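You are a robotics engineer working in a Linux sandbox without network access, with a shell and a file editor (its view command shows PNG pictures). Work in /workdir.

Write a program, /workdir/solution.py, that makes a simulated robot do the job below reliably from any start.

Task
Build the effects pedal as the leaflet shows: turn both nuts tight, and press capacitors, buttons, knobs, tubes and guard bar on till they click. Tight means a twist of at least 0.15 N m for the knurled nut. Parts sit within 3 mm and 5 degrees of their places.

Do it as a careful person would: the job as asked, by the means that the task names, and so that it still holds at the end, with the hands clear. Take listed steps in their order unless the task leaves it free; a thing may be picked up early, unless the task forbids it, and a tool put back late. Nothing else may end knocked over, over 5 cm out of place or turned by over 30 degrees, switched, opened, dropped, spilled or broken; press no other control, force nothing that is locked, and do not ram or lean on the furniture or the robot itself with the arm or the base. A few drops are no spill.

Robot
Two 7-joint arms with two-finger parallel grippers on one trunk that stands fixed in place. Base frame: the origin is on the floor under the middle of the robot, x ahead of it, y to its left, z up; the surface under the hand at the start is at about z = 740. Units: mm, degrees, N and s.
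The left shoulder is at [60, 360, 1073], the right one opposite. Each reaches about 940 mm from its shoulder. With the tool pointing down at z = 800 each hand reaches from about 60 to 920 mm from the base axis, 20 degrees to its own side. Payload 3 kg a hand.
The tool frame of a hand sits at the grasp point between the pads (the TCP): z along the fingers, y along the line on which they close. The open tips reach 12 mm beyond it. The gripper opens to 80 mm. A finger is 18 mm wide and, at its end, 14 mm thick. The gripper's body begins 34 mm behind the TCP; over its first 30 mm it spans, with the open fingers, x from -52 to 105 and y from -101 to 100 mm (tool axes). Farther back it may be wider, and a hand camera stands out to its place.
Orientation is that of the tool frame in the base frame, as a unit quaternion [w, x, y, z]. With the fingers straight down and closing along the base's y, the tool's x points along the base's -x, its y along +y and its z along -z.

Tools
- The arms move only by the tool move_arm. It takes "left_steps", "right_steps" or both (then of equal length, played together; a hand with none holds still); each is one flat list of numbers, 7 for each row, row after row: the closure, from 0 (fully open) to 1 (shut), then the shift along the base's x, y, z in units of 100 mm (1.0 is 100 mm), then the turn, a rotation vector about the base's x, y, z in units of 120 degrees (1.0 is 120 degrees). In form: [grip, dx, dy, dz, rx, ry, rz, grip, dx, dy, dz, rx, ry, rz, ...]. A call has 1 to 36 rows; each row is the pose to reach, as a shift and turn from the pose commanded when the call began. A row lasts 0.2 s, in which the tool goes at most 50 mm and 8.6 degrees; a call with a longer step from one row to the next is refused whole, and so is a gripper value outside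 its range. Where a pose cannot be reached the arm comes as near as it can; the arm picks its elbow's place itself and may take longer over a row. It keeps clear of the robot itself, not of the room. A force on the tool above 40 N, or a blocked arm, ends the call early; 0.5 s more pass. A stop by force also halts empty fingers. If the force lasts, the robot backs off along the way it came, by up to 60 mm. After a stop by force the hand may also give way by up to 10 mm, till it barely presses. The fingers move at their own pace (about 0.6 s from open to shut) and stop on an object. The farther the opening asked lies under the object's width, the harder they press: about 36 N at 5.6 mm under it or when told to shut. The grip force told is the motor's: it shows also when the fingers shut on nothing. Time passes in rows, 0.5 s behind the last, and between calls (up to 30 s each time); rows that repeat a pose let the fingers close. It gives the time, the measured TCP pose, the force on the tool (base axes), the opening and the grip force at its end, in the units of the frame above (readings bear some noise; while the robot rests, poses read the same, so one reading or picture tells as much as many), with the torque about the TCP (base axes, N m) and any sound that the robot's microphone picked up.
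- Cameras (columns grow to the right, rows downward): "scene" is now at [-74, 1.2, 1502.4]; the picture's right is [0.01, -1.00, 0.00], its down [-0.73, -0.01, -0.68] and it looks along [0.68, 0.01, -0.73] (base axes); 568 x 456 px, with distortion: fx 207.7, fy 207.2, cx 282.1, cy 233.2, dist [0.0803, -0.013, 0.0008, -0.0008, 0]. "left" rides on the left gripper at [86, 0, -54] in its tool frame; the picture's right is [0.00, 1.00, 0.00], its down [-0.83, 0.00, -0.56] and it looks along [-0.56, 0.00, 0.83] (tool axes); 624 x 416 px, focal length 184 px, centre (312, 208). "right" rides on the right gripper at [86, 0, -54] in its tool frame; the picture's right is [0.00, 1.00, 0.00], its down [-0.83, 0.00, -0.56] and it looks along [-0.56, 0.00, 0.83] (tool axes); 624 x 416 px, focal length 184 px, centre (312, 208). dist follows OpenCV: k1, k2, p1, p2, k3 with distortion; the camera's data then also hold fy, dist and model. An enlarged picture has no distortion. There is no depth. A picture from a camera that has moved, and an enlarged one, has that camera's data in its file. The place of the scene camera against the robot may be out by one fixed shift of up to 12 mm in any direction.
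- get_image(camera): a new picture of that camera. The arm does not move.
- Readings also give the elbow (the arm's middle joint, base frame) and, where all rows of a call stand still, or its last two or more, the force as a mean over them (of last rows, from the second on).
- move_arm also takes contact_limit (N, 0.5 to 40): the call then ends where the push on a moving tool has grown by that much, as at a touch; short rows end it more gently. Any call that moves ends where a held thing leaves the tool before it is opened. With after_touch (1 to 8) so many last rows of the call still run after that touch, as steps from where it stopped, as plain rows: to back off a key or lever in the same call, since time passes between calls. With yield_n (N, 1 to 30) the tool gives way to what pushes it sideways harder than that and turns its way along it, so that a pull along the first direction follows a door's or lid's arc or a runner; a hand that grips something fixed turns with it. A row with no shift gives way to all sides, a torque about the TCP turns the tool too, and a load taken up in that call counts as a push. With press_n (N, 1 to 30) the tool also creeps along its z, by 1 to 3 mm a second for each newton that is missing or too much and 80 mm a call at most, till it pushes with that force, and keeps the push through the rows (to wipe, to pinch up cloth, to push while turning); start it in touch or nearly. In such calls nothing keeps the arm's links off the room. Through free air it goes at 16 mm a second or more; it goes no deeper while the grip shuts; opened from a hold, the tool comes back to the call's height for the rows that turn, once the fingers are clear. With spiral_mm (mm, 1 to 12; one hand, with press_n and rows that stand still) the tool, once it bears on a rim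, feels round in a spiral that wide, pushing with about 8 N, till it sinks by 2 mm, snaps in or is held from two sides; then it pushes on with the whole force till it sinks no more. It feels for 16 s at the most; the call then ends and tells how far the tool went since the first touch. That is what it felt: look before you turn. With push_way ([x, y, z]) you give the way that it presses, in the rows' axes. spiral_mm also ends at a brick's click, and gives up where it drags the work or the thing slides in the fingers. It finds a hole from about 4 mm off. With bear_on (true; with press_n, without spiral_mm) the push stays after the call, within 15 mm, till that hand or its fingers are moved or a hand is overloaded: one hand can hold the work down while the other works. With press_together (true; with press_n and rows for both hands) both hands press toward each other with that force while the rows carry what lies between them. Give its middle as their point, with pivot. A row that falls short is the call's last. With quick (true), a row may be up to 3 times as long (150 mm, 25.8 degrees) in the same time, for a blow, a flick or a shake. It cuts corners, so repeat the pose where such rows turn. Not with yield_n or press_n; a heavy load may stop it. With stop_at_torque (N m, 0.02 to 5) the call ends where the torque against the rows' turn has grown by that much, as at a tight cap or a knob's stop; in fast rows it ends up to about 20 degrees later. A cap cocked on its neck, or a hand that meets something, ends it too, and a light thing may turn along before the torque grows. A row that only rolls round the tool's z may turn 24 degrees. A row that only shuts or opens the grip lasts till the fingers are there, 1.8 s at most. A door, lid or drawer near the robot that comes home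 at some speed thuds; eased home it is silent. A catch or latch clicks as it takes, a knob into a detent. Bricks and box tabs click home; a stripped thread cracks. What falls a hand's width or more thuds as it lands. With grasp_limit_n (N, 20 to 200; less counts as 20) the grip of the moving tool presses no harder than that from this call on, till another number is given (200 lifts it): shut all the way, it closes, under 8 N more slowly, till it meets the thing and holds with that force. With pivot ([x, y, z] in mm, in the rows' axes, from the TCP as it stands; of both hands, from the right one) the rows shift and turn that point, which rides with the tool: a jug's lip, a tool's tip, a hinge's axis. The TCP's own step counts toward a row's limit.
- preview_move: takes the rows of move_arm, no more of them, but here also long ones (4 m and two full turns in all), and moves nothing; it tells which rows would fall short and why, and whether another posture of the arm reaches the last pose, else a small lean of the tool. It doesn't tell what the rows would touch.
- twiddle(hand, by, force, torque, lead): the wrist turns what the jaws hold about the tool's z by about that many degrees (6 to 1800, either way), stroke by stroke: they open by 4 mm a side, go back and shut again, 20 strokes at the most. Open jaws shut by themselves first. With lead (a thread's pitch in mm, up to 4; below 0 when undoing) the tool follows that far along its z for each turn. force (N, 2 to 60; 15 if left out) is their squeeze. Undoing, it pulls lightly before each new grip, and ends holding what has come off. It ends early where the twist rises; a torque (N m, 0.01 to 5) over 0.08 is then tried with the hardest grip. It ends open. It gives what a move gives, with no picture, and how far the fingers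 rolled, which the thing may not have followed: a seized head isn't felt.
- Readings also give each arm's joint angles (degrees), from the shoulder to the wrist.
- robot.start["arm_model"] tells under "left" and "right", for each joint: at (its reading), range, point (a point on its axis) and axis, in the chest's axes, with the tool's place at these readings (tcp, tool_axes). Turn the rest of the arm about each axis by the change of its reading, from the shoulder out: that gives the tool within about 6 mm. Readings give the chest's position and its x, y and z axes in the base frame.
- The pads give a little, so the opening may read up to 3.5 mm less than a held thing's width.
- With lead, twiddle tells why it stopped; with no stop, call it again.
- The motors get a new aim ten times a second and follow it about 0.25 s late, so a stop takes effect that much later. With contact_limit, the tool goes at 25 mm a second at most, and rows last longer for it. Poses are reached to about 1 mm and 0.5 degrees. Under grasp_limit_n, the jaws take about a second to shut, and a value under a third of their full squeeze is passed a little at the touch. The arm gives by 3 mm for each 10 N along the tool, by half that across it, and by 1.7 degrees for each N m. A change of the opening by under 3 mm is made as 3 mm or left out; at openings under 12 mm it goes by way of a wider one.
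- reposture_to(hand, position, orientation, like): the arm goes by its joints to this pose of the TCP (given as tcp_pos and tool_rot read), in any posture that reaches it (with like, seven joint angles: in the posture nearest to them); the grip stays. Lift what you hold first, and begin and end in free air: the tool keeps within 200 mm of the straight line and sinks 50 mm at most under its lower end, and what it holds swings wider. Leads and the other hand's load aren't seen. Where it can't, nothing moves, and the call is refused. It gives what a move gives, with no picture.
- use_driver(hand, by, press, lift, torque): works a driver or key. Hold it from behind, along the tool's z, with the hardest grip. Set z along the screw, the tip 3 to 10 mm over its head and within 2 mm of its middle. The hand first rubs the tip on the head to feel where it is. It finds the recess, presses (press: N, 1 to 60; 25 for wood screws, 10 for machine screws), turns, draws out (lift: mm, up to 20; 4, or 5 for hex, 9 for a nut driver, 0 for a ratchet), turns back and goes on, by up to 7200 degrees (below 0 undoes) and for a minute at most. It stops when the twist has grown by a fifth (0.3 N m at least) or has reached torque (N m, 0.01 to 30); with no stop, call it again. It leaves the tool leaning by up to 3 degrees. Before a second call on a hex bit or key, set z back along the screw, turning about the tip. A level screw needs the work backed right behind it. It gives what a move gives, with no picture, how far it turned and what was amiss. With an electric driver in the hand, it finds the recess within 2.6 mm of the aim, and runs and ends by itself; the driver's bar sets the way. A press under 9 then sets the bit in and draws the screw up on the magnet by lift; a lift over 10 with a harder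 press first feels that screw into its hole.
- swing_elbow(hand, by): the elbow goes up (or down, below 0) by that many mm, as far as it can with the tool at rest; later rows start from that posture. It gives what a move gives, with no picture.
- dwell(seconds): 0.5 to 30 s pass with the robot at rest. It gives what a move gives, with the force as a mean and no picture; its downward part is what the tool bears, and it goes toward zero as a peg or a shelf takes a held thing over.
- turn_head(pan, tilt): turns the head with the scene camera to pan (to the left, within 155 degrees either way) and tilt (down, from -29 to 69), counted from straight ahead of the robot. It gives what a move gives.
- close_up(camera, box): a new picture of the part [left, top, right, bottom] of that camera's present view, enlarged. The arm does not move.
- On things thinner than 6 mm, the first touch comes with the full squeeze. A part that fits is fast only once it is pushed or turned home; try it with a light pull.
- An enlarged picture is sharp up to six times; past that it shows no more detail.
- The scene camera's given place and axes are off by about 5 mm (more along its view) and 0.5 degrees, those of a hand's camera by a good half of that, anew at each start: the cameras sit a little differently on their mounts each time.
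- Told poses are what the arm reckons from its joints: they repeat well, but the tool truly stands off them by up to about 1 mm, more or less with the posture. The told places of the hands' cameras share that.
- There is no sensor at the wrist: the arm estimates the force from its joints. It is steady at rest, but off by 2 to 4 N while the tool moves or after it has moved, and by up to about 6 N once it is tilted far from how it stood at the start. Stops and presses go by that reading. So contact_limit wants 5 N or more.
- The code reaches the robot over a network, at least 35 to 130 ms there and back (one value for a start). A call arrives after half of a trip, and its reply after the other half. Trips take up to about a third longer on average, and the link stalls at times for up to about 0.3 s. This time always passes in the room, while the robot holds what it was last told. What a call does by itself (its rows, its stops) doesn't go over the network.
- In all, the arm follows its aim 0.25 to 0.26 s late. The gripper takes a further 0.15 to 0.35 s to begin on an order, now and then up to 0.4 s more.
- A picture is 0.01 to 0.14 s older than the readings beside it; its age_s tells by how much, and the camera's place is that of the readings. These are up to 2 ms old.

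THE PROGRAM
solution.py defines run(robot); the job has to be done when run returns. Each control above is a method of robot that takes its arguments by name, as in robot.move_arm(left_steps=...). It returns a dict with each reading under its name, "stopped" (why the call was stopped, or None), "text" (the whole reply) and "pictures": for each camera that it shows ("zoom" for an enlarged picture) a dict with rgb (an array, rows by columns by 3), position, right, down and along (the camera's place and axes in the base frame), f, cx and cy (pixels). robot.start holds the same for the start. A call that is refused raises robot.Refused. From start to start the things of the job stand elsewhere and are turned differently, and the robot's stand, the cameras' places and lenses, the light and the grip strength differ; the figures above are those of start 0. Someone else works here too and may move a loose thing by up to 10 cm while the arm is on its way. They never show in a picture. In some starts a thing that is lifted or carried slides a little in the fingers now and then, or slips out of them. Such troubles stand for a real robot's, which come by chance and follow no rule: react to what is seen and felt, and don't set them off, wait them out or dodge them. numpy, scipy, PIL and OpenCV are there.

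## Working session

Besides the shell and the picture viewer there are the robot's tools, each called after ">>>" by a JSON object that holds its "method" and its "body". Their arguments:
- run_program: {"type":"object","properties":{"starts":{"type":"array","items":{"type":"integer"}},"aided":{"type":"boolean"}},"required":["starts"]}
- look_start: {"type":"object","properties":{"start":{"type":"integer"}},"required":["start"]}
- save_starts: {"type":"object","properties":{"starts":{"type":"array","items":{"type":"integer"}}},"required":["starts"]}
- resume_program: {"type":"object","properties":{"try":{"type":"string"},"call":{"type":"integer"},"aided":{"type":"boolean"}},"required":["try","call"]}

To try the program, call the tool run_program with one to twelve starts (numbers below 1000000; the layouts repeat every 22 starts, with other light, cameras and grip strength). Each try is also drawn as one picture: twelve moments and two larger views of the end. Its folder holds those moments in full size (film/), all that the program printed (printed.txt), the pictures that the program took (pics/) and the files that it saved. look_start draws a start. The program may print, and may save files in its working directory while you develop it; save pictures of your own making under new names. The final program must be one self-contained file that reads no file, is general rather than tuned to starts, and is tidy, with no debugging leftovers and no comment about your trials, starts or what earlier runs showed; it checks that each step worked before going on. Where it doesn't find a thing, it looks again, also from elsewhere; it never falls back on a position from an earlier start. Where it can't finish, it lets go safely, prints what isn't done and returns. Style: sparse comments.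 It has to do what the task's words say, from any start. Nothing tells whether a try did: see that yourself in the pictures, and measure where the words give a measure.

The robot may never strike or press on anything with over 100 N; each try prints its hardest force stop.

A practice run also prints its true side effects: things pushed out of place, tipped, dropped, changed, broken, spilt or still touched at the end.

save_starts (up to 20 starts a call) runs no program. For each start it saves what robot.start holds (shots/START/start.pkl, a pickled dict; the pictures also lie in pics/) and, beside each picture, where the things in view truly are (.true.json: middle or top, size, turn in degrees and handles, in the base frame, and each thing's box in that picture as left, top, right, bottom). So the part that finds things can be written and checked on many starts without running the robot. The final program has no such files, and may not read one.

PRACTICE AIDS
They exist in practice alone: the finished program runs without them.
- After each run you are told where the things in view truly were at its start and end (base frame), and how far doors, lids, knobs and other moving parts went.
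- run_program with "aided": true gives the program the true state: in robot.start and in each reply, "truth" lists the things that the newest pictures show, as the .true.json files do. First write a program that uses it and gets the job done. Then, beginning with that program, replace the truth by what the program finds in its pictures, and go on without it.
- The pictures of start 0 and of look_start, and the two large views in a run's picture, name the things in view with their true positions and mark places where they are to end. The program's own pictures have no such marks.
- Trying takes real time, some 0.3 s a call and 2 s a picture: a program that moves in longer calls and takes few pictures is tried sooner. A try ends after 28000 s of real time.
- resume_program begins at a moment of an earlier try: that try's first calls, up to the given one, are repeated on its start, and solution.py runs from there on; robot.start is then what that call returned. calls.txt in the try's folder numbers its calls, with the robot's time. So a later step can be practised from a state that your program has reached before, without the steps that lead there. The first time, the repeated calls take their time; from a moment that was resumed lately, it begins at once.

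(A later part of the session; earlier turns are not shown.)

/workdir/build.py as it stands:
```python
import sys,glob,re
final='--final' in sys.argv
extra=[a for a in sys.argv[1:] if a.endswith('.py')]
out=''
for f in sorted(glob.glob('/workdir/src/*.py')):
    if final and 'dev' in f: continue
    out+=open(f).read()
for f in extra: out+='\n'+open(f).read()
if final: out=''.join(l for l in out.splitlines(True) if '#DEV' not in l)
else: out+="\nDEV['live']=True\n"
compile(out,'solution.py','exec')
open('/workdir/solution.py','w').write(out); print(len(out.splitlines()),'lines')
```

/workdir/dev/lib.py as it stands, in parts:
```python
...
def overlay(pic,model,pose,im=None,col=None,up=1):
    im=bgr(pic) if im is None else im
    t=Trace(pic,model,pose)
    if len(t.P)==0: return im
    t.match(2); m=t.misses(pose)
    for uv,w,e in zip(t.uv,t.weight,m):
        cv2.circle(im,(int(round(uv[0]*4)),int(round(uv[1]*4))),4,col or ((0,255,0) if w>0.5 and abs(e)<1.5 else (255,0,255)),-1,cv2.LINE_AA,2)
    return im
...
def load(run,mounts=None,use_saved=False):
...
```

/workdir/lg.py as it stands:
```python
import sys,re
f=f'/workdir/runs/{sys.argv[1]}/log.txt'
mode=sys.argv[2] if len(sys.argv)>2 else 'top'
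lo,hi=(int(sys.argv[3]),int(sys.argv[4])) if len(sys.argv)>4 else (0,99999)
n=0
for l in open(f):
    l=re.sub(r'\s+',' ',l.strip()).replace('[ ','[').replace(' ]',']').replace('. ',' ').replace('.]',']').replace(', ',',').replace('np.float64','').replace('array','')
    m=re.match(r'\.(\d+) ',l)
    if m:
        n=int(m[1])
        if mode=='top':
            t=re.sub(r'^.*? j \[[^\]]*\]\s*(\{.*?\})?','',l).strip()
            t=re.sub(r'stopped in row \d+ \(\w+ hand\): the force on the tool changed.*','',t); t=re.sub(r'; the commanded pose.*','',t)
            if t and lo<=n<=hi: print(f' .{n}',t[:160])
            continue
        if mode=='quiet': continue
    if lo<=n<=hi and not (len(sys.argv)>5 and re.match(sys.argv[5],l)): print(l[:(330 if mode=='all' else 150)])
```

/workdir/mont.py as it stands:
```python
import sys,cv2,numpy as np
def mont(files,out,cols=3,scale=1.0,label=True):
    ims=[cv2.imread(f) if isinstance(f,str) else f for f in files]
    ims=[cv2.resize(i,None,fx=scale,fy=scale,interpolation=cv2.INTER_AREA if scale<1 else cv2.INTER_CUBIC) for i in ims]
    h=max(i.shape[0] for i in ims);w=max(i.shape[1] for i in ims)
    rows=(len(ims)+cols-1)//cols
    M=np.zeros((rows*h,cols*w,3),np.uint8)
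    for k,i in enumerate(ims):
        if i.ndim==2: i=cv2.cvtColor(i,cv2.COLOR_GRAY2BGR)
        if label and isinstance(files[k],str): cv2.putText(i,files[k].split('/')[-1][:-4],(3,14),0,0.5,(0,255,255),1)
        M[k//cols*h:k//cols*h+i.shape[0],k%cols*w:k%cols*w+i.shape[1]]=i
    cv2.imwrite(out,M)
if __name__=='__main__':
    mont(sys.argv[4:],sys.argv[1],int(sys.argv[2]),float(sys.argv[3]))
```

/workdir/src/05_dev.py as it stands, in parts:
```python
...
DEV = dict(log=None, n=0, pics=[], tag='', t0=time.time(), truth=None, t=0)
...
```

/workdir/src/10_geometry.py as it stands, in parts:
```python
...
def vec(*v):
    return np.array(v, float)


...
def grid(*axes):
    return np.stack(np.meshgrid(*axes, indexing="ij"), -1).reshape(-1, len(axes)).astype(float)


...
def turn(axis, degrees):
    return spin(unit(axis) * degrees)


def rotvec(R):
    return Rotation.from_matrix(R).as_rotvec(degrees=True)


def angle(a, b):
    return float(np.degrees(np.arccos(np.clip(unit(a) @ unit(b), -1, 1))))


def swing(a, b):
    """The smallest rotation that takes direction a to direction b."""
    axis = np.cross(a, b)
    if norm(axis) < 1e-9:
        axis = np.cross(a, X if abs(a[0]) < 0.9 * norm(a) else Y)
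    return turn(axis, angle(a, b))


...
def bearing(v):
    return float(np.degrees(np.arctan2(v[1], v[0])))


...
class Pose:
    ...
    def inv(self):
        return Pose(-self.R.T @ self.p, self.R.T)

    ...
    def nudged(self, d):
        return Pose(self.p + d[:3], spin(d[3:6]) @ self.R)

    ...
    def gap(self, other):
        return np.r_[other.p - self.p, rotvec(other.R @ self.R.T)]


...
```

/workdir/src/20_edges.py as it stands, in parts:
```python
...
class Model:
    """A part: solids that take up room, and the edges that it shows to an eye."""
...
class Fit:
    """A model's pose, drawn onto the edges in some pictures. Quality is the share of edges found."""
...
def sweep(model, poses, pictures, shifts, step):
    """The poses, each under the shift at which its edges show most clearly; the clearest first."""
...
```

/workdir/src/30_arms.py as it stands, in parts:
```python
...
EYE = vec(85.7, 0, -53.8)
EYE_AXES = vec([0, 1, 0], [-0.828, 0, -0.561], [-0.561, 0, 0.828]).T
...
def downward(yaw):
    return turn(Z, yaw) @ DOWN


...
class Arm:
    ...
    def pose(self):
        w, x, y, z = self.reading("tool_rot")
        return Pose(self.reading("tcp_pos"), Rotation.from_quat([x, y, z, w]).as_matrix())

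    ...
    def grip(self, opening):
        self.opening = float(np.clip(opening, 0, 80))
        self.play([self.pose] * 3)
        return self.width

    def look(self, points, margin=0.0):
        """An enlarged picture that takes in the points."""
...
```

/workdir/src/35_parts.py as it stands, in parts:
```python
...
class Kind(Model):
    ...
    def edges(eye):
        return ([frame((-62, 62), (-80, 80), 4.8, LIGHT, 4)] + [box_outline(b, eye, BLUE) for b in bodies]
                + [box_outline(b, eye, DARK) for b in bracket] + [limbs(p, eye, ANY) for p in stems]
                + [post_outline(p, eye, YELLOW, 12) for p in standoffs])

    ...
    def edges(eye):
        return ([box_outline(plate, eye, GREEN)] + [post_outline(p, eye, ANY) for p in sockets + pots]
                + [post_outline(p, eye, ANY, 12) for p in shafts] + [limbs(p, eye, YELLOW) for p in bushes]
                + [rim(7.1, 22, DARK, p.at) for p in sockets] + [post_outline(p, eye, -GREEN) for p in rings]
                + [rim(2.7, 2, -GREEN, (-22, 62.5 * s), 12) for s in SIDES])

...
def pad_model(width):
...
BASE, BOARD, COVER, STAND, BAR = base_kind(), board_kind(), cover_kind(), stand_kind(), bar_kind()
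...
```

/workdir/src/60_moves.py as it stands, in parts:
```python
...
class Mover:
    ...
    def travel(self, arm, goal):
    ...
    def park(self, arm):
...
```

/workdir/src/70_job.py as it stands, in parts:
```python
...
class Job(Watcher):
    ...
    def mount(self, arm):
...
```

View /workdir/start0/pics/000_scene.png

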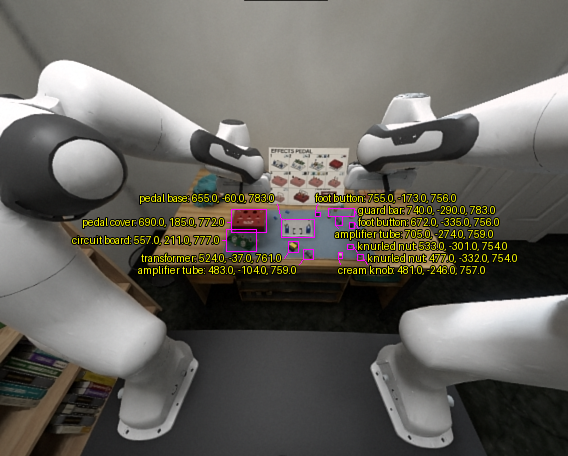

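```bash
cd /workdir; for s in 0 2 5 9; do echo == $s; python lg.py 010_start$s all 0 999 | grep -A14 -m1 'PLAN cover' | cut -c1-200; done; python - <<'E'
import json
print(json.load(open('/workdir/shots/0/pics/000_right.true.json'))['things'][:3])
E
```

```text
== 0
PLAN cover [689.8 185 750.4] ('left',1.6,34) t 333.2
.206 move r [549.3,-560.2,969.2] F [-0.2,-0.7,-1.0] w 80.0 j [50,15,-73,128,19,48,-36]
.207 repo r [549.1,-560.4,969.5] F [0.5,-0.6,-1.1] w 80.0 j [-27,4,5,129,0,46,-22]
.208 move r [550.3,-560.2,969.1] F [0.1,-0.6,-1.2] w 80.0 j [-27,4,5,129,0,46,-22]
.209 move l [704.3,237.2,857.2] F [0.1,0.9,-1.6] w 33.9 j [-38,56,60,98,-56,60,-113]
.210 move l [729.9,184.9,839.0] F [1.7,1.3,-1.3] w 33.9 j [-30,64,60,88,-59,64,-135]
see cover [64] 0.85 [688.2 184.8 749.9] [-1.6 -0.2 -0.5 0 0.2 -0.2] tilt 0.31
.212 move l [728.7,185.0,838.0] F [2.1,0.9,-1.5] w 33.9 j [-30,63,60,88,-60,64,-135]
.213 move l [729.0,184.4,812.2] F [1.9,0.7,-1.1] w 33.9 j [-29,66,58,87,-61,62,-135]
.214 move l [727.8,184.1,813.4] F [2.0,1.1,-1.7] w 33.9 j [-29,65,58,88,-61,62,-135]
.215 move l [728.7,185.0,812.2] F [0.8,0.8,-1.3] w 33.9 j [-29,66,58,87,-61,62,-135]
.216 move l [728.5,185.0,796.4] F [1.1,1.4,0.8] w 33.9 j [-29,67,58,87,-63,61,-134] {'contact_limit': 7}
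pick cover left short 0.14 [-0 -0.4 -0.1 0.1 0.2 -0.4]
.217 move l [728.7,185.3,796.4] F [2.1,2.2,0.0] w 29.9 j [-29,67,58,87,-63,61,-134]
.218 move l [728.3,184.9,804.3] F [1.4,1.0,-4.9] w 29.9 j [-29,67,58,87,-62,62,-134]
== 2
PLAN cover [639.1 184.7 749.6] ('left',1.6,34) t 293.3
.171 move l [678.6,184.6,837.5] F [1.5,0.3,-1.0] w 33.5 j [36,37,-22,105,20,41,-176]
see cover [51] 0.83 [638.6 186.2 750.1] [-0.5 1.5 0.5 0.1 -0.2 -0.1] tilt 0.17
.173 move l [678.5,185.4,838.7] F [1.4,-0.3,-1.3] w 33.5 j [36,36,-22,105,20,41,-176]
.174 move l [679.6,186.3,813.0] F [1.4,-0.2,-1.5] w 33.5 j [35,39,-21,104,20,39,-177]
.175 move l [678.7,185.9,813.2] F [1.6,-0.5,-1.4] w 33.5 j [35,39,-21,104,20,39,-177]
.176 move l [678.6,186.3,803.2] F [2.2,-0.5,-1.5] w 33.5 j [36,40,-21,104,22,38,-177] {'contact_limit': 7} stopped in row 6 (left hand): the force on the tool changed by as much as was asked; the comm
pick cover left short 6.55 [0.1 -0.2 -6.6 0 -0 -0.4]
.177 move l [679.0,186.4,838.6] F [1.4,-0.2,-0.1] w 33.5 j [36,36,-22,105,20,41,-177]
TROUBLE the fingers met something beside the cover
.178 move l [617.8,225.0,905.6] F [1.6,1.0,-0.8] w 80.0 j [64,27,-52,120,31,45,-67]
see cover [52] 0.92 [639.2 184.6 749.8] [0.5 -1.6 -0.3 -0.1 0.1 0.2] tilt 0.22
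marks 1
PLAN cover [639.2 184.6 749.8] ('left',3.4,34) t 309.1
.180 move l [679.3,184.9,839.4] F [1.0,0.8,-0.7] w 33.9 j [37,33,-20,117,17,17,-174]
== 5
PLAN cover [740.2 234.7 749.6] ('left',2.8,34) t 319.8
.188 move l [780.6,234.9,838.1] F [-0.5,-0.1,-1.2] w 34.2 j [-10,48,25,87,-30,42,-152]
see cover [54] 0.82 [739.4 234.1 749.8] [-0.8 -0.6 0.2 -0.2 -0.4 -0] tilt 0.09
.190 move l [779.8,234.9,839.2] F [-0.4,-0.8,-1.3] w 34.2 j [-10,48,25,87,-29,42,-153]
.191 move l [779.5,234.5,813.0] F [0.8,0.1,-0.3] w 34.2 j [-10,51,24,87,-30,40,-152]
.192 move l [779.6,234.0,801.8] F [0.9,-1.1,0.0] w 34.2 j [-9,52,23,87,-31,38,-151] {'contact_limit': 7} stopped in row 6 (left hand): the force on the tool changed by as much as was asked; the comman
pick cover left short 4.92 [-0.2 0.3 -4.9 0 0.3 0.1]
.193 move l [778.8,234.9,838.3] F [-0.5,-1.3,-1.4] w 34.2 j [-11,48,25,88,-30,41,-152]
TROUBLE the fingers met something beside the cover
.194 move l [719.3,273.8,905.8] F [0.3,-1.1,-1.4] w 79.9 j [0,31,8,100,-5,49,-49]
see cover [55] 0.88 [740.3 235 749.6] [0.9 0.9 -0.2 0.1 0.5 -0.1] tilt 0.48
marks 1
PLAN cover [740.3 235 749.6] None t 335.2
TROUBLE there is no place for the cover
PLAN cover [740.3 235 749.6] None t 335.2
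== 9
PLAN cover [496.5 282.5 750.4] ('right',5.3,34) t 304.6
.176 move l [550.1,559.9,969.3] F [-0.9,0.4,-0.5] w 79.6 j [-59,5,37,129,-4,45,-18]
.177 move r [523.2,252.4,838.4] F [0.7,-0.5,-1.9] w 34.0 j [59,57,-9,65,9,58,-83]
see cover [51] 0.8 [496.2 284.7 750.4] [-0.3 2.2 0 0 -0.3 0] tilt 0.19
.179 move r [523.1,255.3,839.6] F [0.5,-0.2,-1.8] w 34.0 j [59,57,-9,64,9,58,-83]
.180 move r [523.6,255.1,813.5] F [0.3,0.6,-0.7] w 34.0 j [58,60,-8,62,9,58,-82]
.181 move r [522.5,255.1,813.5] F [1.0,0.4,-0.8] w 34.0 j [58,59,-8,63,9,56,-82]
.182 move r [522.6,254.3,812.6] F [0.5,1.1,-1.3] w 34.0 j [58,60,-9,63,9,57,-82]
.183 move r [523.0,255.0,803.1] F [-0.1,1.1,0.1] w 33.7 j [58,61,-8,62,9,56,-82] {'contact_limit': 7} stopped in row 5 (right hand): the force on the tool changed by as much as was asked; the commande
pick cover right short 6.04 [-0.2 -0.1 -6 -0 -0.2 0.1]
.184 move r [522.7,255.3,839.2] F [0.5,0.3,-1.9] w 34.0 j [58,57,-8,64,8,58,-82]
TROUBLE the fingers met something beside the cover
.185 move r [549.7,-560.1,970.0] F [0.3,2.3,-1.4] w 34.0 j [34,8,-57,129,9,46,-29]
.186 move l [474.8,322.2,906.6] F [0.0,0.1,1.0] w 79.6 j [-40,-7,46,152,9,32,-61]
see cover [52] 0.95 [496.5 282.6 750.2] [0.3 -2.1 -0.2 0 0.3 -0] tilt 0.16
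[{'name': 'circuit board', 'centre': [557.0, 211.0, 777.0], 'size': [136.0, 56.0, 43.0], 'yaw': 63.0, 'tilt': 5, 'foot_top_z': [749.0, 805.0], 'box': [511, 141, 578, 194]}, {'name': 'transformer', 'centre': [524.0, -37.0, 761.0], 'size': [40.0, 30.0, 24.0], 'yaw': 139.0, 'tilt': 0, 'foot_top_z': [749.0, 773.0], 'box': [420, 141, 451, 168]}, {'name': 'pedal cover', 'centre': [690.0, 185.0, 772.0], 'size': [160.0, 124.0, 47.0], 'yaw': -90.0, 'tilt': 0, 'foot_top_z': [749.0, 796.0], 'handles': [[747.0, 161.0, 787.0]], 'box': [453, 195, 560, 244]}]Traceback (most recent call last):
  File "/workdir/lg.py", line 17, in <module>
    if lo<=n<=hi and not (len(sys.argv)>5 and re.match(sys.argv[5],l)): print(l[:(330 if mode=='all' else 150)])
                                                                        ~~~~~^^^^^^^^^^^^^^^^^^^^^^^^^^^^^^^^^^^
BrokenPipeError: [Errno 32] Broken pipe
```

```bash
cd /workdir/dev; cat > c2.py <<'E'
from lib import *
ims=[]
for run,i,p in (('010_start2',51,(639.2,184.6,749.8)),('010_start9',51,(496.5,282.6,750.2))):
    L=load('/workdir/runs/'+run,use_saved=True); pic=L[i]
    print(pic.f,pic.centre,pic.tool.p, pic.mount.error.p, rotvec(pic.mount.error.R))
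    f=Fit(COVER,Pose(p),[pic],(4,4,.4,1,1,8),(2.5,1.5,.9,.6)); print(f.quality,f.pose.p,rotvec(f.pose.R))
    ims.append(overlay(pic,COVER,f.pose))
mont(ims,'/tmp/a.png',2)
E
python c2.py
```

```text
385.0 [305.2 145.8] [678.6 184.6 837.5] [-2.03  1.37  4.33] [0.01 0.08 0.17]
0.8319414985144225 [638.64 186.18 750.07] [0.16 0.06 0.01]
414.1 [301.4 132.2] [523.2 252.4 838.4] [-2.32 -0.81 -2.97] [ 0.29 -0.14 -0.19]
0.026733594326500822 [495.87 283.15 750.24] [-0.16  0.19 -0.48]
```

View /tmp/a.png

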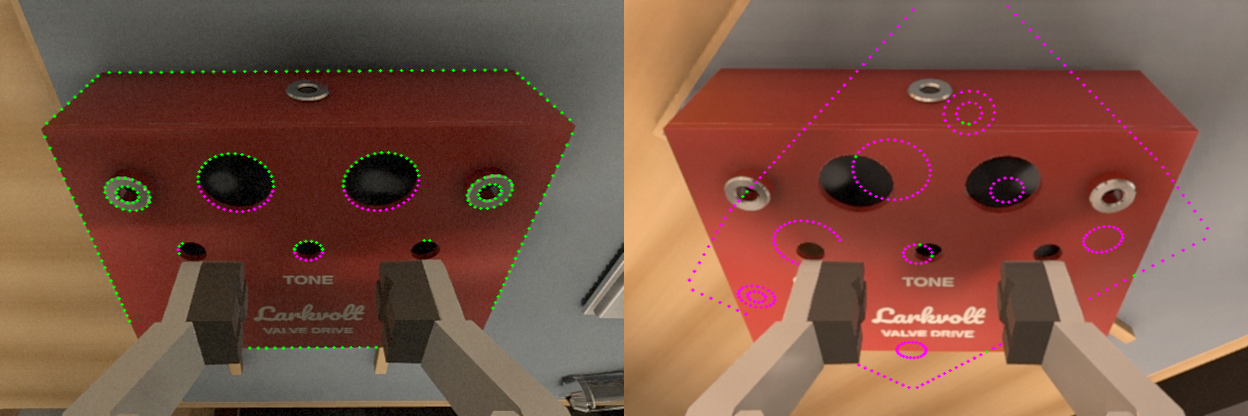

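```bash
cd /workdir; for s in 2 9 14; do echo == $s; grep -E 'cover|pads|level' runs/010_start$s/log.txt | cut -c1-170 | head -24; done; cd dev; cat > c3.py <<'E'
from lib import *
for run,i in (('010_start0',64),('010_start2',51),('010_start5',54),('010_start9',51)):
    L=load('/workdir/runs/'+run,use_saved=True); pic=L[i]; pic.blinds=()
    m=pad_model(pic.width_mm)
    f=Fit(m,pic.tool,[pic],(4,4,4,.2,.2,.2),(1.5,1,.6,.5)); print(run,pic.width_mm,f.quality,f.seen,(pic.tool.inv@f.pose).p, pic.mount.error.p, rotvec(pic.mount.error.R))
E
python c3.py
```

```text
== 2
pads left 1.0 [-3.6  2.   2.8 -0.1 -0.   0.1]
level left 0.9 [604.8 -60.2 749.1] [0. 0. 0.]
pads right 0.99 [ 4.4 -2.  -2.5  0.  -0.  -0. ]
level right 0.92 [605.2 -59.8 750.1] [-0.   0.5  0. ]
stock stand 0.86 [ 689. -290.  750.] guard 1.00 [ 689. -290.  753.] circu 0.85 [470. 156. 756.] trans 0.96 [602.  65. 761.] cover 0.96 [640. 185. 750.] tube 1.11 [457. -3
see cover [50] 0.92 [639.1 184.7 749.6] [-0.6 -0.  -0.1  0.1 -0.2  0. ] tilt 0.25
PLAN cover [639.1 184.7 749.6] ('left', 1.6, 34) t 293.3
see cover [51] 0.83 [638.6 186.2 750.1] [-0.5  1.5  0.5  0.1 -0.2 -0.1] tilt 0.17
pick cover left short 6.55 [ 0.1 -0.2 -6.6  0.  -0.  -0.4]
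TROUBLE the fingers met something beside the cover
see cover [52] 0.92 [639.2 184.6 749.8] [ 0.5 -1.6 -0.3 -0.1  0.1  0.2] tilt 0.22
PLAN cover [639.2 184.6 749.8] ('left', 3.4, 34) t 309.1
see cover [53] 0.82 [638.5 186.4 749.9] [-0.7  1.8  0.1  0.1  0.  -0.1] tilt 0.27
pick cover left short 3.3 [ 0.5  0.4 -3.3 -0.4  0.1  0.1]
TROUBLE the fingers met something beside the cover
see cover [54] 0.92 [639.1 184.5 749.8] [ 0.7 -1.9 -0.  -0.2  0.   0.1] tilt 0.25
PLAN cover [639.1 184.5 749.8] ('left', 3.6, 34) t 326.9
see cover [55] 0.8 [639.  186.3 750. ] [-0.1  1.8  0.2  0.2 -0.2 -0.1] tilt 0.23
pick cover left short 3.34 [-0.5  0.4 -3.3  0.2 -0.2 -0.1]
TROUBLE the fingers met something beside the cover
see cover [56] 0.92 [639.  184.6 749.7] [-0.  -1.6 -0.4 -0.2  0.2  0.1] tilt 0.33
PLAN cover [639.  184.6 749.7] ('right', 7.7, 34) t 344.4
see cover [57] 0.71 [640.3 183.9 750.2] [ 1.3 -0.7  0.5  0.2 -0.5 -0.3] tilt 0.28
pick cover right short 4.37 [-0.  -0.4 -4.4  0.1  0.1 -0.3]
== 9
pads left 1.0 [-1.2 -2.1  0.6 -0.1 -0.   0. ]
level left 0.9 [455.2 -10.2 749.9] [ 0.1 -0.1  0. ]
pads right 1.0 [ 2.6  2.4 -1.5  0.1 -0.  -0.1]
level right 0.92 [455.2  -9.9 749.4] [-0.1  0.3  0. ]
stock stand 0.86 [ 539. -240.  750.] guard 1.00 [ 539. -240.  753.] circu 0.83 [293. 268. 751.] trans 0.92 [420. 137. 761.] cover 0.94 [496. 283. 750.] butto 1.00 [338. -
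see cover [50] 0.92 [496.5 282.5 750.4] [-0.  -0.9  0.   0.1  0.   0.1] tilt 0.19
PLAN cover [496.5 282.5 750.4] ('right', 5.3, 34) t 304.6
see cover [51] 0.8 [496.2 284.7 750.4] [-0.3  2.2  0.   0.  -0.3  0. ] tilt 0.19
pick cover right short 6.04 [-0.2 -0.1 -6.  -0.  -0.2  0.1]
TROUBLE the fingers met something beside the cover
see cover [52] 0.95 [496.5 282.6 750.2] [ 0.3 -2.1 -0.2  0.   0.3 -0. ] tilt 0.16
PLAN cover [496.5 282.6 750.2] ('right', 7.2, 34) t 327.5
see cover [53] 0.8 [496.6 284.5 750.5] [ 0.1  1.9  0.3 -0.1 -0.3  0. ] tilt 0.16
pick cover right short 3.23 [ 0.1  0.1 -3.2  0.1 -0.1 -0.3]
TROUBLE the fingers met something beside the cover
see cover [54] 0.94 [496.3 282.6 750.6] [-0.2 -1.8  0.1  0.1  0.3 -0. ] tilt 0.17
PLAN cover [496.3 282.6 750.6] ('right', 8.2, 34) t 349.5
see cover [55] 0.83 [495.8 285.2 749.6] [-0.5  2.5 -0.9 -0.1 -0.1  0.1] tilt 0.02
pick cover right short 3.52 [-0.  -0.7 -3.5 -0.   0.3 -0.1]
TROUBLE the fingers met something beside the cover
see cover [56] 0.93 [496.1 282.4 750.5] [ 0.2 -2.8  0.9  0.1  0.1 -0.1] tilt 0.18
PLAN cover [496.1 282.4 750.5] None t 372.4
TROUBLE there is no place for the cover
PLAN cover [496.1 282.4 750.5] None t 372.4
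== 14
pads left 0.99 [ 0.7 -1.7 -0.2  0.2 -0.  -0.2]
level left 0.9 [605.2  -9.5 748.9] [ 0.1 -0.   0. ]
pads right 1.0 [ 1.8  2.4 -0.6  0.1 -0.  -0. ]
level right 0.9 [604.9  -9.8 749.1] [-0.1  0.2  0. ]
stock stand 0.87 [ 690. -239.  749.] guard 1.00 [ 690. -239.  752.] circu 0.82 [501. 235. 757.] trans 0.98 [426.  60. 761.] cover 0.93 [641. 235. 750.] tube 1.04 [ 591. -
stock stand 0.86 [ 690. -239.  749.] guard 1.00 [ 690. -239.  752.] trans 0.99 [450.  49. 761.] cover 0.95 [641. 235. 750.] tube 1.06 [ 591. -239.  759.] butto 1.00 [427.
stock stand 0.87 [ 690. -239.  749.] guard 1.00 [ 690. -239.  752.] cover 0.92 [641. 235. 749.] tube 1.05 [ 591. -239.  759.] tube 1.01 [ 496. -245.  759.] butto 1.00 [42
010_start0 33.9 0.7815957551455184 1.0 [-1.17  0.37  0.01] [ 2.07 -0.95 -4.7 ] [0.09 0.16 0.2 ]
010_start2 33.5 0.8615587797827255 1.0 [-1.4  -0.72 -0.34] [-2.03  1.37  4.33] [0.01 0.08 0.17]
010_start5 34.2 0.8288401341769142 1.0 [-0.65  0.99  0.44] [ 0.8   2.25 -0.99] [-0.15 -0.12 -0.09]
010_start9 34.0 0.9234710568511935 1.0 [-1.3  -0.59 -0.25] [-2.32 -0.81 -2.97] [ 0.29 -0.14 -0.19]
```

```bash
cd /workdir/dev; cat > c4.py <<'E'
from lib import *
for run in ('010_start2','010_start9'):
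    L=load('/workdir/runs/'+run,use_saved=True)
    for i in range(3,len(L)):
        e=L.idx[i]
        pic=L[i]; pic.blinds=()
        if not pic.mount.error.p.any(): continue
        m=pad_model(pic.width_mm)
        f=Fit(m,pic.tool,[pic],(4,4,4,.2,.2,.2),(1.5,1,.6,.5))
        if f.seen>0.8 and f.quality>0.7:
            # each finger alone
            out=[]
            for k in (0,1):
                mm=Model([],lambda eye,k=k: m.edges(eye)[4*k:4*k+4]); g=Fit(mm,pic.tool,[pic],(.01,4,.01,.01,.01,.01) if abs(pic.tool.R[1,1])>.99 else (4,4,4,.01,.01,.01),(1.5,1,.6,.5))
                out.append((pic.tool.inv@g.pose).p)
            print(run[4:],i,pic.hand[0],pic.width_mm,round(pic.f),round(f.quality,2),(pic.tool.inv@f.pose).p,'yaw',round(bearing(-pic.tool.R[:,0])),'lean',round(angle(pic.tool.axis,-Z)))
E
python c4.py
```

```text
start2 6 l 80.0 184 1.0 [-0.02  0.06  0.38] yaw 0 lean 0
start2 11 r 80.0 184 0.98 [-0.4  -0.09  0.87] yaw 0 lean 0
start2 18 l 69.4 184 0.89 [-0.18  0.08  0.29] yaw 0 lean 0
start2 19 l 69.4 290 0.86 [-0.11 -0.07 -0.22] yaw 0 lean 0
start2 20 l 69.4 192 0.88 [-0.02  0.03 -0.11] yaw 0 lean 0
start2 21 l 69.4 248 0.89 [-0.04 -0.36 -0.02] yaw 0 lean 0
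start2 26 r 29.2 782 0.75 [0.84 1.14 0.22] yaw 89 lean 0
start2 27 r 29.2 288 0.98 [-0.18  0.99  0.96] yaw 89 lean 0
start2 28 r 29.2 881 0.76 [-0.34  0.87  1.01] yaw 89 lean 0
start2 37 l 12.5 334 0.78 [-0.85 -1.47  0.3 ] yaw -121 lean 1
start2 39 l 18.3 385 0.76 [-1.1  -0.87  0.52] yaw -120 lean 2
start2 45 l 12.9 214 0.96 [-0.81 -0.58  0.99] yaw -62 lean 0
start2 47 l 12.9 184 0.92 [-0.92 -0.57  0.85] yaw -62 lean 0
start2 49 l 18.7 184 0.99 [-0.5  -0.62  0.74] yaw -61 lean 1
start2 51 l 33.5 385 0.86 [-1.4  -0.72 -0.34] yaw 180 lean 0
start2 53 l 33.9 432 0.77 [-1.7  -1.13  0.32] yaw 180 lean 16
start2 55 l 33.9 340 0.94 [-1.02 -0.79  0.1 ] yaw -180 lean 16
start2 57 r 33.5 464 0.81 [-1.16  1.52  0.74] yaw -180 lean 16
start9 6 l 79.9 184 1.0 [ 0.04  0.19 -0.02] yaw 0 lean 0
start9 11 r 79.9 184 0.99 [-0.18 -0.21  0.36] yaw 0 lean 0
start9 19 l 69.4 419 0.8 [ 0.4  -0.   -0.49] yaw -180 lean 20
start9 20 l 69.4 340 0.85 [ 0.47  0.13 -0.25] yaw -180 lean 20
start9 21 l 69.4 278 0.93 [ 0.51  0.33 -0.22] yaw -180 lean 20
start9 22 l 74.5 485 0.99 [ 0.43  0.23 -0.2 ] yaw -180 lean 20
start9 25 l 29.2 335 0.92 [ 0.15  0.1  -0.01] yaw 90 lean 0
start9 26 l 29.2 751 0.72 [ 0.3   0.17 -0.41] yaw 90 lean 1
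start9 27 l 29.2 280 0.96 [-0.48  0.2   0.09] yaw 90 lean 1
start9 35 r 12.9 184 0.99 [-2.24 -0.01  1.18] yaw 60 lean 0
start9 37 r 12.9 184 0.99 [-2.41  0.29  1.37] yaw 61 lean 1
start9 39 r 19.0 184 1.0 [-2.01 -0.32  1.1 ] yaw 61 lean 1
start9 44 r 12.6 493 0.71 [-1.   -0.47  0.01] yaw 90 lean 25
start9 47 r 12.6 351 0.72 [-2.5  -0.84  0.25] yaw 120 lean 0
start9 49 r 19.0 402 0.82 [-1.79 -0.89  0.14] yaw 120 lean 1
start9 51 r 34.0 414 0.92 [-1.3  -0.59 -0.25] yaw 132 lean 0
start9 53 r 34.0 370 0.88 [-1.68 -0.75  0.37] yaw 132 lean 16
start9 55 r 34.0 460 0.88 [-2.27 -1.07  0.57] yaw 132 lean 16
```

```bash
cd /workdir; cat > dev/x1.py <<'E'
def run(robot):
    job = Job(robot)
    for arm in job.arms:
        job.travel(arm, Pose((520, arm.side * 200, 1000), downward(0)))
    for arm in job.arms:
        for yaw in (0, -120*arm.side):
            job.travel(arm, Pose((520, arm.side * 200, 1000), downward(yaw)))
            for w in (80, 60, 34, 14, 0, 34, 80):
                arm.grip(w)
                DEV['tag'] = f'w{w}'
                arm.look(arm.pose @ grid((-9, 9), (-55, 55), (-7, 12)), 4)
        job.park(arm)
E
python build.py dev/x1.py
```

```text
2061 lines
```

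>>> {"method": "run_program", "body": {"starts": [2,9]}}

```text
start 2: the program ran to its end; ended at 70 s after 64 calls; force stops 0; side effects: none; picture: runs/011_start2/film.png
truly, at the start (base frame, mm): circuit board middle [470.0, 158.0, 777.0], turned 146.0 degrees; transformer middle [602.0, 65.0, 761.0], turned -80.0 degrees; pedal cover middle [640.0, 185.0, 772.0], turned -90.0 degrees; blue capacitor middle [643.0, -300.0, 756.0], turned -68.0 degrees; blue capacitor middle [730.0, 77.0, 756.0], turned 22.0 degrees; knurled nut middle [569.0, -246.0, 754.0], turned -115.0 degrees; knurled nut middle [575.0, -301.0, 754.0], turned 31.0 degrees; foot button middle [444.0, -123.0, 756.0], turned -98.0 degrees; foot button middle [404.0, -173.0, 752.0], turned -9.0 degrees; cream knob middle [735.0, -142.0, 757.0], turned 66.0 degrees; yellow knob middle [436.0, -256.0, 757.0], turned 78.0 degrees; teal knob middle [659.0, -178.0, 757.0], turned 74.0 degrees; amplifier tube middle [456.0, -29.0, 759.0], turned -164.0 degrees; amplifier tube middle [705.0, -62.0, 759.0], turned 136.0 degrees; guard bar middle [690.0, -290.0, 783.0], turned -90.0 degrees; pedal base middle [605.0, -60.0, 783.0], turned -90.0 degrees
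truly, at the end (base frame, mm): circuit board middle [470.0, 158.0, 777.0], turned 146.0 degrees; transformer middle [602.0, 65.0, 761.0], turned -80.0 degrees; pedal cover middle [640.0, 185.0, 772.0], turned -90.0 degrees; blue capacitor middle [643.0, -300.0, 756.0], turned -68.0 degrees; blue capacitor middle [730.0, 77.0, 756.0], turned 22.0 degrees; knurled nut middle [569.0, -246.0, 754.0], turned -115.0 degrees; knurled nut middle [575.0, -301.0, 754.0], turned 31.0 degrees; foot button middle [444.0, -123.0, 756.0], turned -98.0 degrees; foot button middle [404.0, -173.0, 752.0], turned -9.0 degrees; cream knob middle [735.0, -142.0, 757.0], turned 66.0 degrees; yellow knob middle [436.0, -256.0, 757.0], turned 78.0 degrees; teal knob middle [659.0, -178.0, 757.0], turned 74.0 degrees; amplifier tube middle [456.0, -29.0, 759.0], turned -164.0 degrees; amplifier tube middle [705.0, -62.0, 759.0], turned 136.0 degrees; guard bar middle [690.0, -290.0, 783.0], turned -90.0 degrees; blue plug middle [871.0, -547.0, 746.0], turned 90.0 degrees

start 9: the program ran to its end; ended at 68 s after 64 calls; force stops 0; side effects: none; picture: runs/011_start9/film.png
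truly, at the start (base frame, mm): circuit board middle [293.0, 268.0, 770.0], turned 76.0 degrees; transformer middle [421.0, 137.0, 761.0], turned -68.0 degrees; pedal cover middle [496.0, 283.0, 772.0], turned -138.0 degrees; blue capacitor middle [563.0, 70.0, 756.0], turned -12.0 degrees; blue capacitor middle [275.0, 28.0, 756.0], turned 0.0 degrees; knurled nut middle [277.0, -90.0, 754.0], turned 145.0 degrees; knurled nut middle [390.0, -239.0, 754.0], turned -49.0 degrees; foot button middle [283.0, -179.0, 756.0], turned -66.0 degrees; foot button middle [338.0, -91.0, 756.0], turned -107.0 degrees; cream knob middle [584.0, -12.0, 757.0], turned 124.0 degrees; yellow knob middle [269.0, -22.0, 757.0], turned 43.0 degrees; teal knob middle [506.0, -137.0, 757.0], turned -159.0 degrees; amplifier tube middle [549.0, -77.0, 759.0], turned 86.0 degrees; amplifier tube middle [278.0, -296.0, 759.0], turned 84.0 degrees; guard bar middle [540.0, -240.0, 783.0], turned -90.0 degrees; pedal base middle [455.0, -10.0, 783.0], turned -90.0 degrees
truly, at the end (base frame, mm): circuit board middle [293.0, 268.0, 770.0], turned 76.0 degrees; transformer middle [421.0, 137.0, 761.0], turned -68.0 degrees; pedal cover middle [496.0, 283.0, 772.0], turned -138.0 degrees; blue capacitor middle [563.0, 70.0, 756.0], turned -12.0 degrees; blue capacitor middle [275.0, 28.0, 756.0], turned 0.0 degrees; knurled nut middle [277.0, -90.0, 754.0], turned 145.0 degrees; knurled nut middle [390.0, -239.0, 754.0], turned -49.0 degrees; foot button middle [283.0, -179.0, 756.0], turned -66.0 degrees; foot button middle [338.0, -91.0, 756.0], turned -107.0 degrees; cream knob middle [584.0, -12.0, 757.0], turned 124.0 degrees; yellow knob middle [269.0, -22.0, 757.0], turned 43.0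 degrees; teal knob middle [506.0, -137.0, 757.0], turned -159.0 degrees; amplifier tube middle [549.0, -77.0, 759.0], turned 86.0 degrees; amplifier tube middle [278.0, -296.0, 759.0], turned 84.0 degrees; guard bar middle [540.0, -240.0, 783.0], turned -90.0 degrees; teal t-shirt middle [729.0, 482.0, 783.0], its own corners (two of the hem, then the upper outer ends) [[821.0, 492.0, 743.0], [718.0, 467.0, 743.0], [812.0, 594.0, 755.0], [797.0, 423.0, 741.0]], the middle of its top edge [619.0, 514.0, 745.0], 12% lying open
```

```bash
cd /workdir/dev; cat > c5.py <<'E'
from lib import *
ims=[]
for run in ('011_start2','011_start9'):
    L=load('/workdir/runs/'+run,use_saved=True)
    for i in range(len(L)):
        pic=L[i]; pic.blinds=()
        m=pad_model(pic.width_mm); st=np.arange(-8,8.1,1.25)
        s=sweep(m,[pic.tool],[pic],grid(st,st,st),1.25)[0] if i%14==0 else pic.tool@last
        f=Fit(m,s,[pic],(4,4,4,.2,.2,.2),(1.5,1,.6,.5)); 
        if i%14==0: last=pic.tool.inv@f.pose
        print(run[4:],i,pic.hand[0],pic.width_mm,round(pic.f),round(f.quality,2),(pic.tool.inv@f.pose).p)
        if run[-1]=='2' and i in (0,2,3,4): ims.append(overlay(pic,m,f.pose))
mont(ims,'/tmp/a.png',2)
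E
python c5.py
```

```text
start2 0 l 80.0 426 0.98 [ 3.54  1.83 -3.03]
start2 1 l 60.1 426 0.89 [ 3.38  1.81 -2.8 ]
start2 2 l 33.9 426 0.91 [ 3.55  1.82 -2.81]
start2 3 l 14.0 426 0.75 [ 3.64  1.81 -3.09]
start2 4 l 0.0 426 0.53 [ 3.77  2.95 -3.17]
start2 5 l 33.9 426 0.9 [ 3.58  1.82 -2.82]
start2 6 l 79.6 426 0.99 [ 3.55  1.83 -3.04]
start2 7 l 79.6 426 0.92 [ 3.47  1.03 -2.8 ]
start2 8 l 59.7 426 0.9 [ 3.31  1.04 -2.63]
start2 9 l 33.5 426 0.79 [ 2.91  1.14 -2.47]
start2 10 l 13.7 426 0.65 [ 1.8   1.16 -1.51]
start2 11 l 0.0 426 0.44 [-0.09  1.86  0.1 ]
start2 12 l 33.9 426 0.78 [ 2.85  1.12 -2.43]
start2 13 l 79.6 426 0.92 [ 3.38  1.03 -2.74]
start2 14 r 80.0 426 0.98 [-4.78 -1.85  2.92]
start2 15 r 60.1 426 0.99 [-4.99 -1.96  3.11]
start2 16 r 33.9 426 0.88 [-5.42 -1.99  3.36]
start2 17 r 14.0 426 0.81 [-4.99 -1.76  3.09]
start2 18 r 0.0 426 0.57 [-4.95 -0.35  3.03]
start2 19 r 33.9 426 0.88 [-5.39 -1.98  3.36]
start2 20 r 79.6 426 0.98 [-4.69 -1.88  2.89]
start2 21 r 79.6 426 0.9 [-4.02 -1.02  2.82]
start2 22 r 59.7 426 0.88 [-4.24 -0.98  2.99]
start2 23 r 33.5 426 0.76 [-4.93 -1.08  3.28]
start2 24 r 13.7 426 0.61 [-4.14 -0.95  2.74]
start2 25 r 0.0 426 0.39 [-4.91 -2.67  3.05]
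start2 26 r 33.9 426 0.76 [-5.06 -1.    3.3 ]
start2 27 r 80.0 426 0.91 [-4.04 -1.01  2.84]
start9 0 l 79.9 426 0.99 [ 1.17 -1.98 -0.89]
start9 1 l 59.8 426 0.98 [ 1.2  -2.09 -0.87]
start9 2 l 34.0 426 0.94 [ 0.82 -2.09 -0.61]
start9 3 l 13.9 426 0.75 [ 1.37 -2.06 -0.91]
start9 4 l 0.0 426 0.61 [ 0.97 -0.98 -0.77]
start9 5 l 34.0 426 0.94 [ 0.85 -1.99 -0.52]
start9 6 l 79.9 426 0.99 [ 1.17 -2.07 -0.89]
start9 7 l 79.9 426 0.92 [ 1.55 -1.88 -0.77]
start9 8 l 59.8 426 0.9 [ 1.66 -1.79 -0.73]
start9 9 l 34.0 426 0.87 [ 1.46 -1.89 -0.64]
start9 10 l 13.9 426 0.68 [ 0.43 -1.8   0.2 ]
start9 11 l 0.0 426 0.56 [-3.79 -2.49  3.62]
start9 12 l 34.0 426 0.89 [ 1.39 -1.77 -0.61]
start9 13 l 79.9 426 0.92 [ 1.53 -1.79 -0.71]
start9 14 r 79.9 426 0.99 [-2.55  2.16  1.64]
start9 15 r 59.8 426 0.98 [-2.58  2.15  1.69]
start9 16 r 34.0 426 0.92 [-2.92  2.14  1.92]
start9 17 r 13.9 426 0.76 [-2.47  2.11  1.56]
start9 18 r 0.0 426 0.54 [-2.56  3.71  1.6 ]
start9 19 r 34.0 426 0.9 [-3.05  2.19  2.  ]
start9 20 r 79.9 426 0.99 [-2.63  2.14  1.69]
start9 21 r 79.9 426 0.9 [-3.55  1.83  1.32]
start9 22 r 59.8 426 0.91 [-3.56  1.83  1.37]
start9 23 r 34.0 426 0.9 [-3.79  1.83  1.51]
start9 24 r 13.9 426 0.71 [-3.91  1.95  1.61]
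start9 25 r 0.0 426 0.43 [-5.58  2.8   2.96]
start9 26 r 34.0 426 0.9 [-3.68  1.83  1.43]
start9 27 r 79.9 426 0.9 [-3.43  1.82  1.26]
```

View /tmp/a.png

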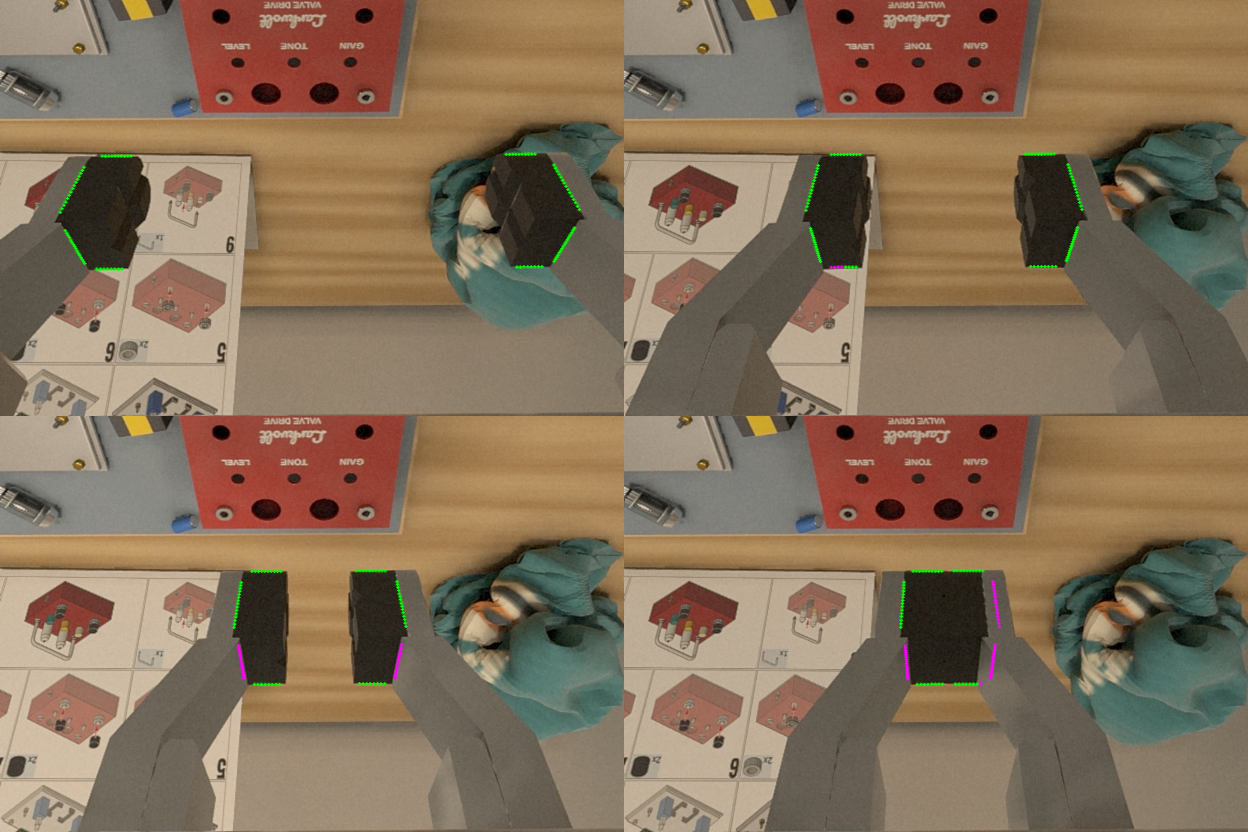

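```bash
cd /workdir/dev; cat > c6.py <<'E'
from lib import *
for run in ('010_start2',):
    L=load('/workdir/runs/'+run,use_saved=True)
    for i in list(range(0,58,3)):
        pic=L[i]; r=pic.tool.inv@pic.told
        print(i,pic.hand[0],r.p,rotvec(r.R@EYE_AXES.T),'yaw',round(bearing(-pic.tool.R[:,0])),'lean',round(angle(pic.tool.axis,-Z)), pic.told.p-pic.tool@EYE)
E
python c6.py; python - <<'E'
import pickle
d=pickle.load(open('/workdir/shots/2/start.pkl','rb')); print([k for k in d]); print({k:v for k,v in d['pictures']['left'].items() if k!='rgb'})
E
```

```text
0 l [ 86.5    0.47 -54.7 ] [-0.07 -0.04  0.15] yaw 0 lean 0 [-0.8   0.47  0.9 ]
3 l [ 86.4   0.6 -54.8] [-0.05 -0.05  0.05] yaw 0 lean 0 [-0.7  0.6  1. ]
6 l [ 86.7   0.5 -54.5] [-0.08 -0.07  0.05] yaw 0 lean 0 [-1.   0.5  0.7]
9 l [ 86.7   0.6 -54.5] [-0.05 -0.06  0.03] yaw 0 lean 0 [-1.   0.6  0.7]
12 r [ 86.2   -0.86 -53.5 ] [-0.13 -0.05  0.14] yaw 0 lean 0 [-0.5  -0.86 -0.3 ]
15 r [ 86.2   -0.96 -53.5 ] [-0.14 -0.06  0.15] yaw 0 lean 0 [-0.5  -0.96 -0.3 ]
18 l [ 86.6    0.62 -54.7 ] [-0.05 -0.05  0.08] yaw 0 lean 0 [-0.9   0.62  0.9 ]
21 l [ 86.56   0.13 -54.89] [ 0.   -0.07  0.04] yaw 0 lean 0 [-0.87  0.12  1.09]
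24 r [ 86.96   0.33 -53.56] [-0.03 -0.21  0.05] yaw 99 lean 0 [-0.12 -1.3  -0.23]
27 r [ 87.26   0.32 -53.75] [-0.02 -0.16  0.19] yaw 89 lean 0 [-0.34 -1.56 -0.04]
30 r [ 85.9   -0.79 -54.07] [-0.12 -0.04  0.11] yaw 0 lean 0 [-0.19 -0.79  0.27]
33 l [ 85.7   -0.47 -54.64] [ 0.05 -0.1   0.03] yaw -90 lean 73 [-0.46  0.8   0.25]
36 l [ 86.44  -0.78 -54.75] [ 0.12 -0.11 -0.01] yaw -121 lean 1 [-0.28  1.04  0.96]
39 l [ 86.57  -0.34 -54.78] [ 0.03 -0.1   0.08] yaw -120 lean 2 [0.18 0.91 0.99]
42 r [ 86.82   0.17 -54.73] [ 0.05 -0.17  0.15] yaw 90 lean 57 [-0.17 -1.39 -0.44]
45 l [ 86.82  -0.   -54.63] [-0.01 -0.01  0.07] yaw -62 lean 0 [-0.53  0.99  0.83]
48 l [ 86.49   0.17 -54.95] [0.07 0.01 0.13] yaw -62 lean 0 [-0.22  0.77  1.15]
51 l [ 85.59  -0.18 -55.37] [ 0.04 -0.06  0.1 ] yaw 180 lean 0 [-0.11  0.18  1.57]
54 l [ 86.76  -0.28 -54.99] [-0.02  0.01  0.07] yaw -60 lean 0 [-0.77  0.78  1.19]
57 r [ 86.07   0.83 -53.8 ] [ 0.06 -0.12  0.1 ] yaw -180 lean 16 [ 0.36 -0.83  0.1 ]
['stopped', 'text', 't', 'left_tcp_pos', 'left_tool_rot', 'left_contact_force', 'left_moment', 'left_width', 'left_grip_force', 'left_joint angles', 'left_elbow', 'right_tcp_pos', 'right_tool_rot', 'right_contact_force', 'right_moment', 'right_width', 'right_grip_force', 'right_joint angles', 'right_elbow', 'chest position', 'chest axes', 'head pan, tilt', 'pictures', 'arm_model']
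{'position': array([ 454.5,  143. , 1148.1]), 'right': array([8.0e-04, 1.0e+00, 1.1e-03]), 'down': array([ 0.8274, -0.0012,  0.5616]), 'along': array([ 5.616e-01,  6.000e-04, -8.274e-01]), 'f': 184.2, 'cx': 312.0, 'cy': 208.0, 'age_s': 0.018}
```

```bash
cd /workdir/dev; cat > c7.py <<'E'
from lib import *
N=Pose(EYE,Rotation.from_matrix(EYE_AXES).as_matrix())
def hyp(pic,k,kr):
    a=pic.tool@N; g=a.gap(pic.told); pic.told=a.nudged(np.r_[k*g[:3],kr*g[3:]]); return pic
for run,ids,P,B in (('010_start2',range(50,58),Pose((640,185,749)),(605,-60,749)),('010_start9',range(50,57),Pose((496,283,749),turn(Z,-48)),(455,-10,749))):
  for k,kr in ((0,0),(0,1),(1,1),(-1,-1)):
    L=load('/workdir/runs/'+run); 
    for i in (2,4):
        p=hyp(L[i],k,kr); p.blinds=(); m=pad_model(p.width_mm); st=np.arange(-8,8.1,1.25)
        f=Fit(m,sweep(m,[p.tool],[p],grid(st,st,st),1.25)[0],[p],(4,4,4,.2,.2,.2),(1.5,1,.6,.5))
        p.mount.error=p.told.inv@p.tool@f.pose.inv@p.told
        q=hyp(L[i+1],k,kr); g=Fit(BASE,Pose(B),[q],(3,3,3,1,1,1),(3,2,1.2,.8,.6))
        q.mount.error=q.told.inv@Pose(q.tool.p,swing(g.pose.axis,Z))@Pose(-q.tool.p)@q.camera
    out=[]
    for i in ids:
        pic=hyp(L[i],k,kr); f=Fit(COVER,P,[pic],(4,4,3,1,1,8),(3,2.5,1.5,.9,.6)); out.append(np.r_[f.pose@vec(40,0,41.5)-P@vec(40,0,41.5),rotvec(f.pose.R@P.R.T)])
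    out=np.array(out); print(run,k,kr,'mean',out.mean(0),'std',out.std(0))
E
python c7.py
```

```text
010_start2 0 0 mean [-0.   -0.04  0.84  0.05  0.12  0.1 ] std [0.39 0.2  0.35 0.04 0.12 0.11]
010_start2 0 1 mean [-0.15  0.06  0.79  0.11  0.15  0.04] std [0.37 0.3  0.35 0.08 0.13 0.1 ]
010_start2 1 1 mean [-0.79  0.09  0.78  0.11  0.15  0.04] std [0.44 0.9  0.28 0.08 0.13 0.1 ]
010_start2 -1 -1 mean [ 0.79 -0.17  0.9  -0.01  0.08  0.15] std [0.45 0.81 0.62 0.03 0.11 0.13]
010_start9 0 0 mean [ 0.15 -0.14  1.11  0.04 -0.02  0.01] std [0.17 0.49 0.15 0.16 0.13 0.04]
010_start9 0 1 mean [ 0.07 -0.01  1.26  0.11  0.03  0.07] std [0.2  0.74 0.07 0.04 0.11 0.04]
010_start9 1 1 mean [0.31 0.48 1.28 0.11 0.04 0.07] std [0.24 1.17 0.3  0.04 0.11 0.04]
010_start9 -1 -1 mean [-0.   -0.75  0.95 -0.02 -0.07 -0.04] std [0.31 0.35 0.43 0.29 0.15 0.06]
```

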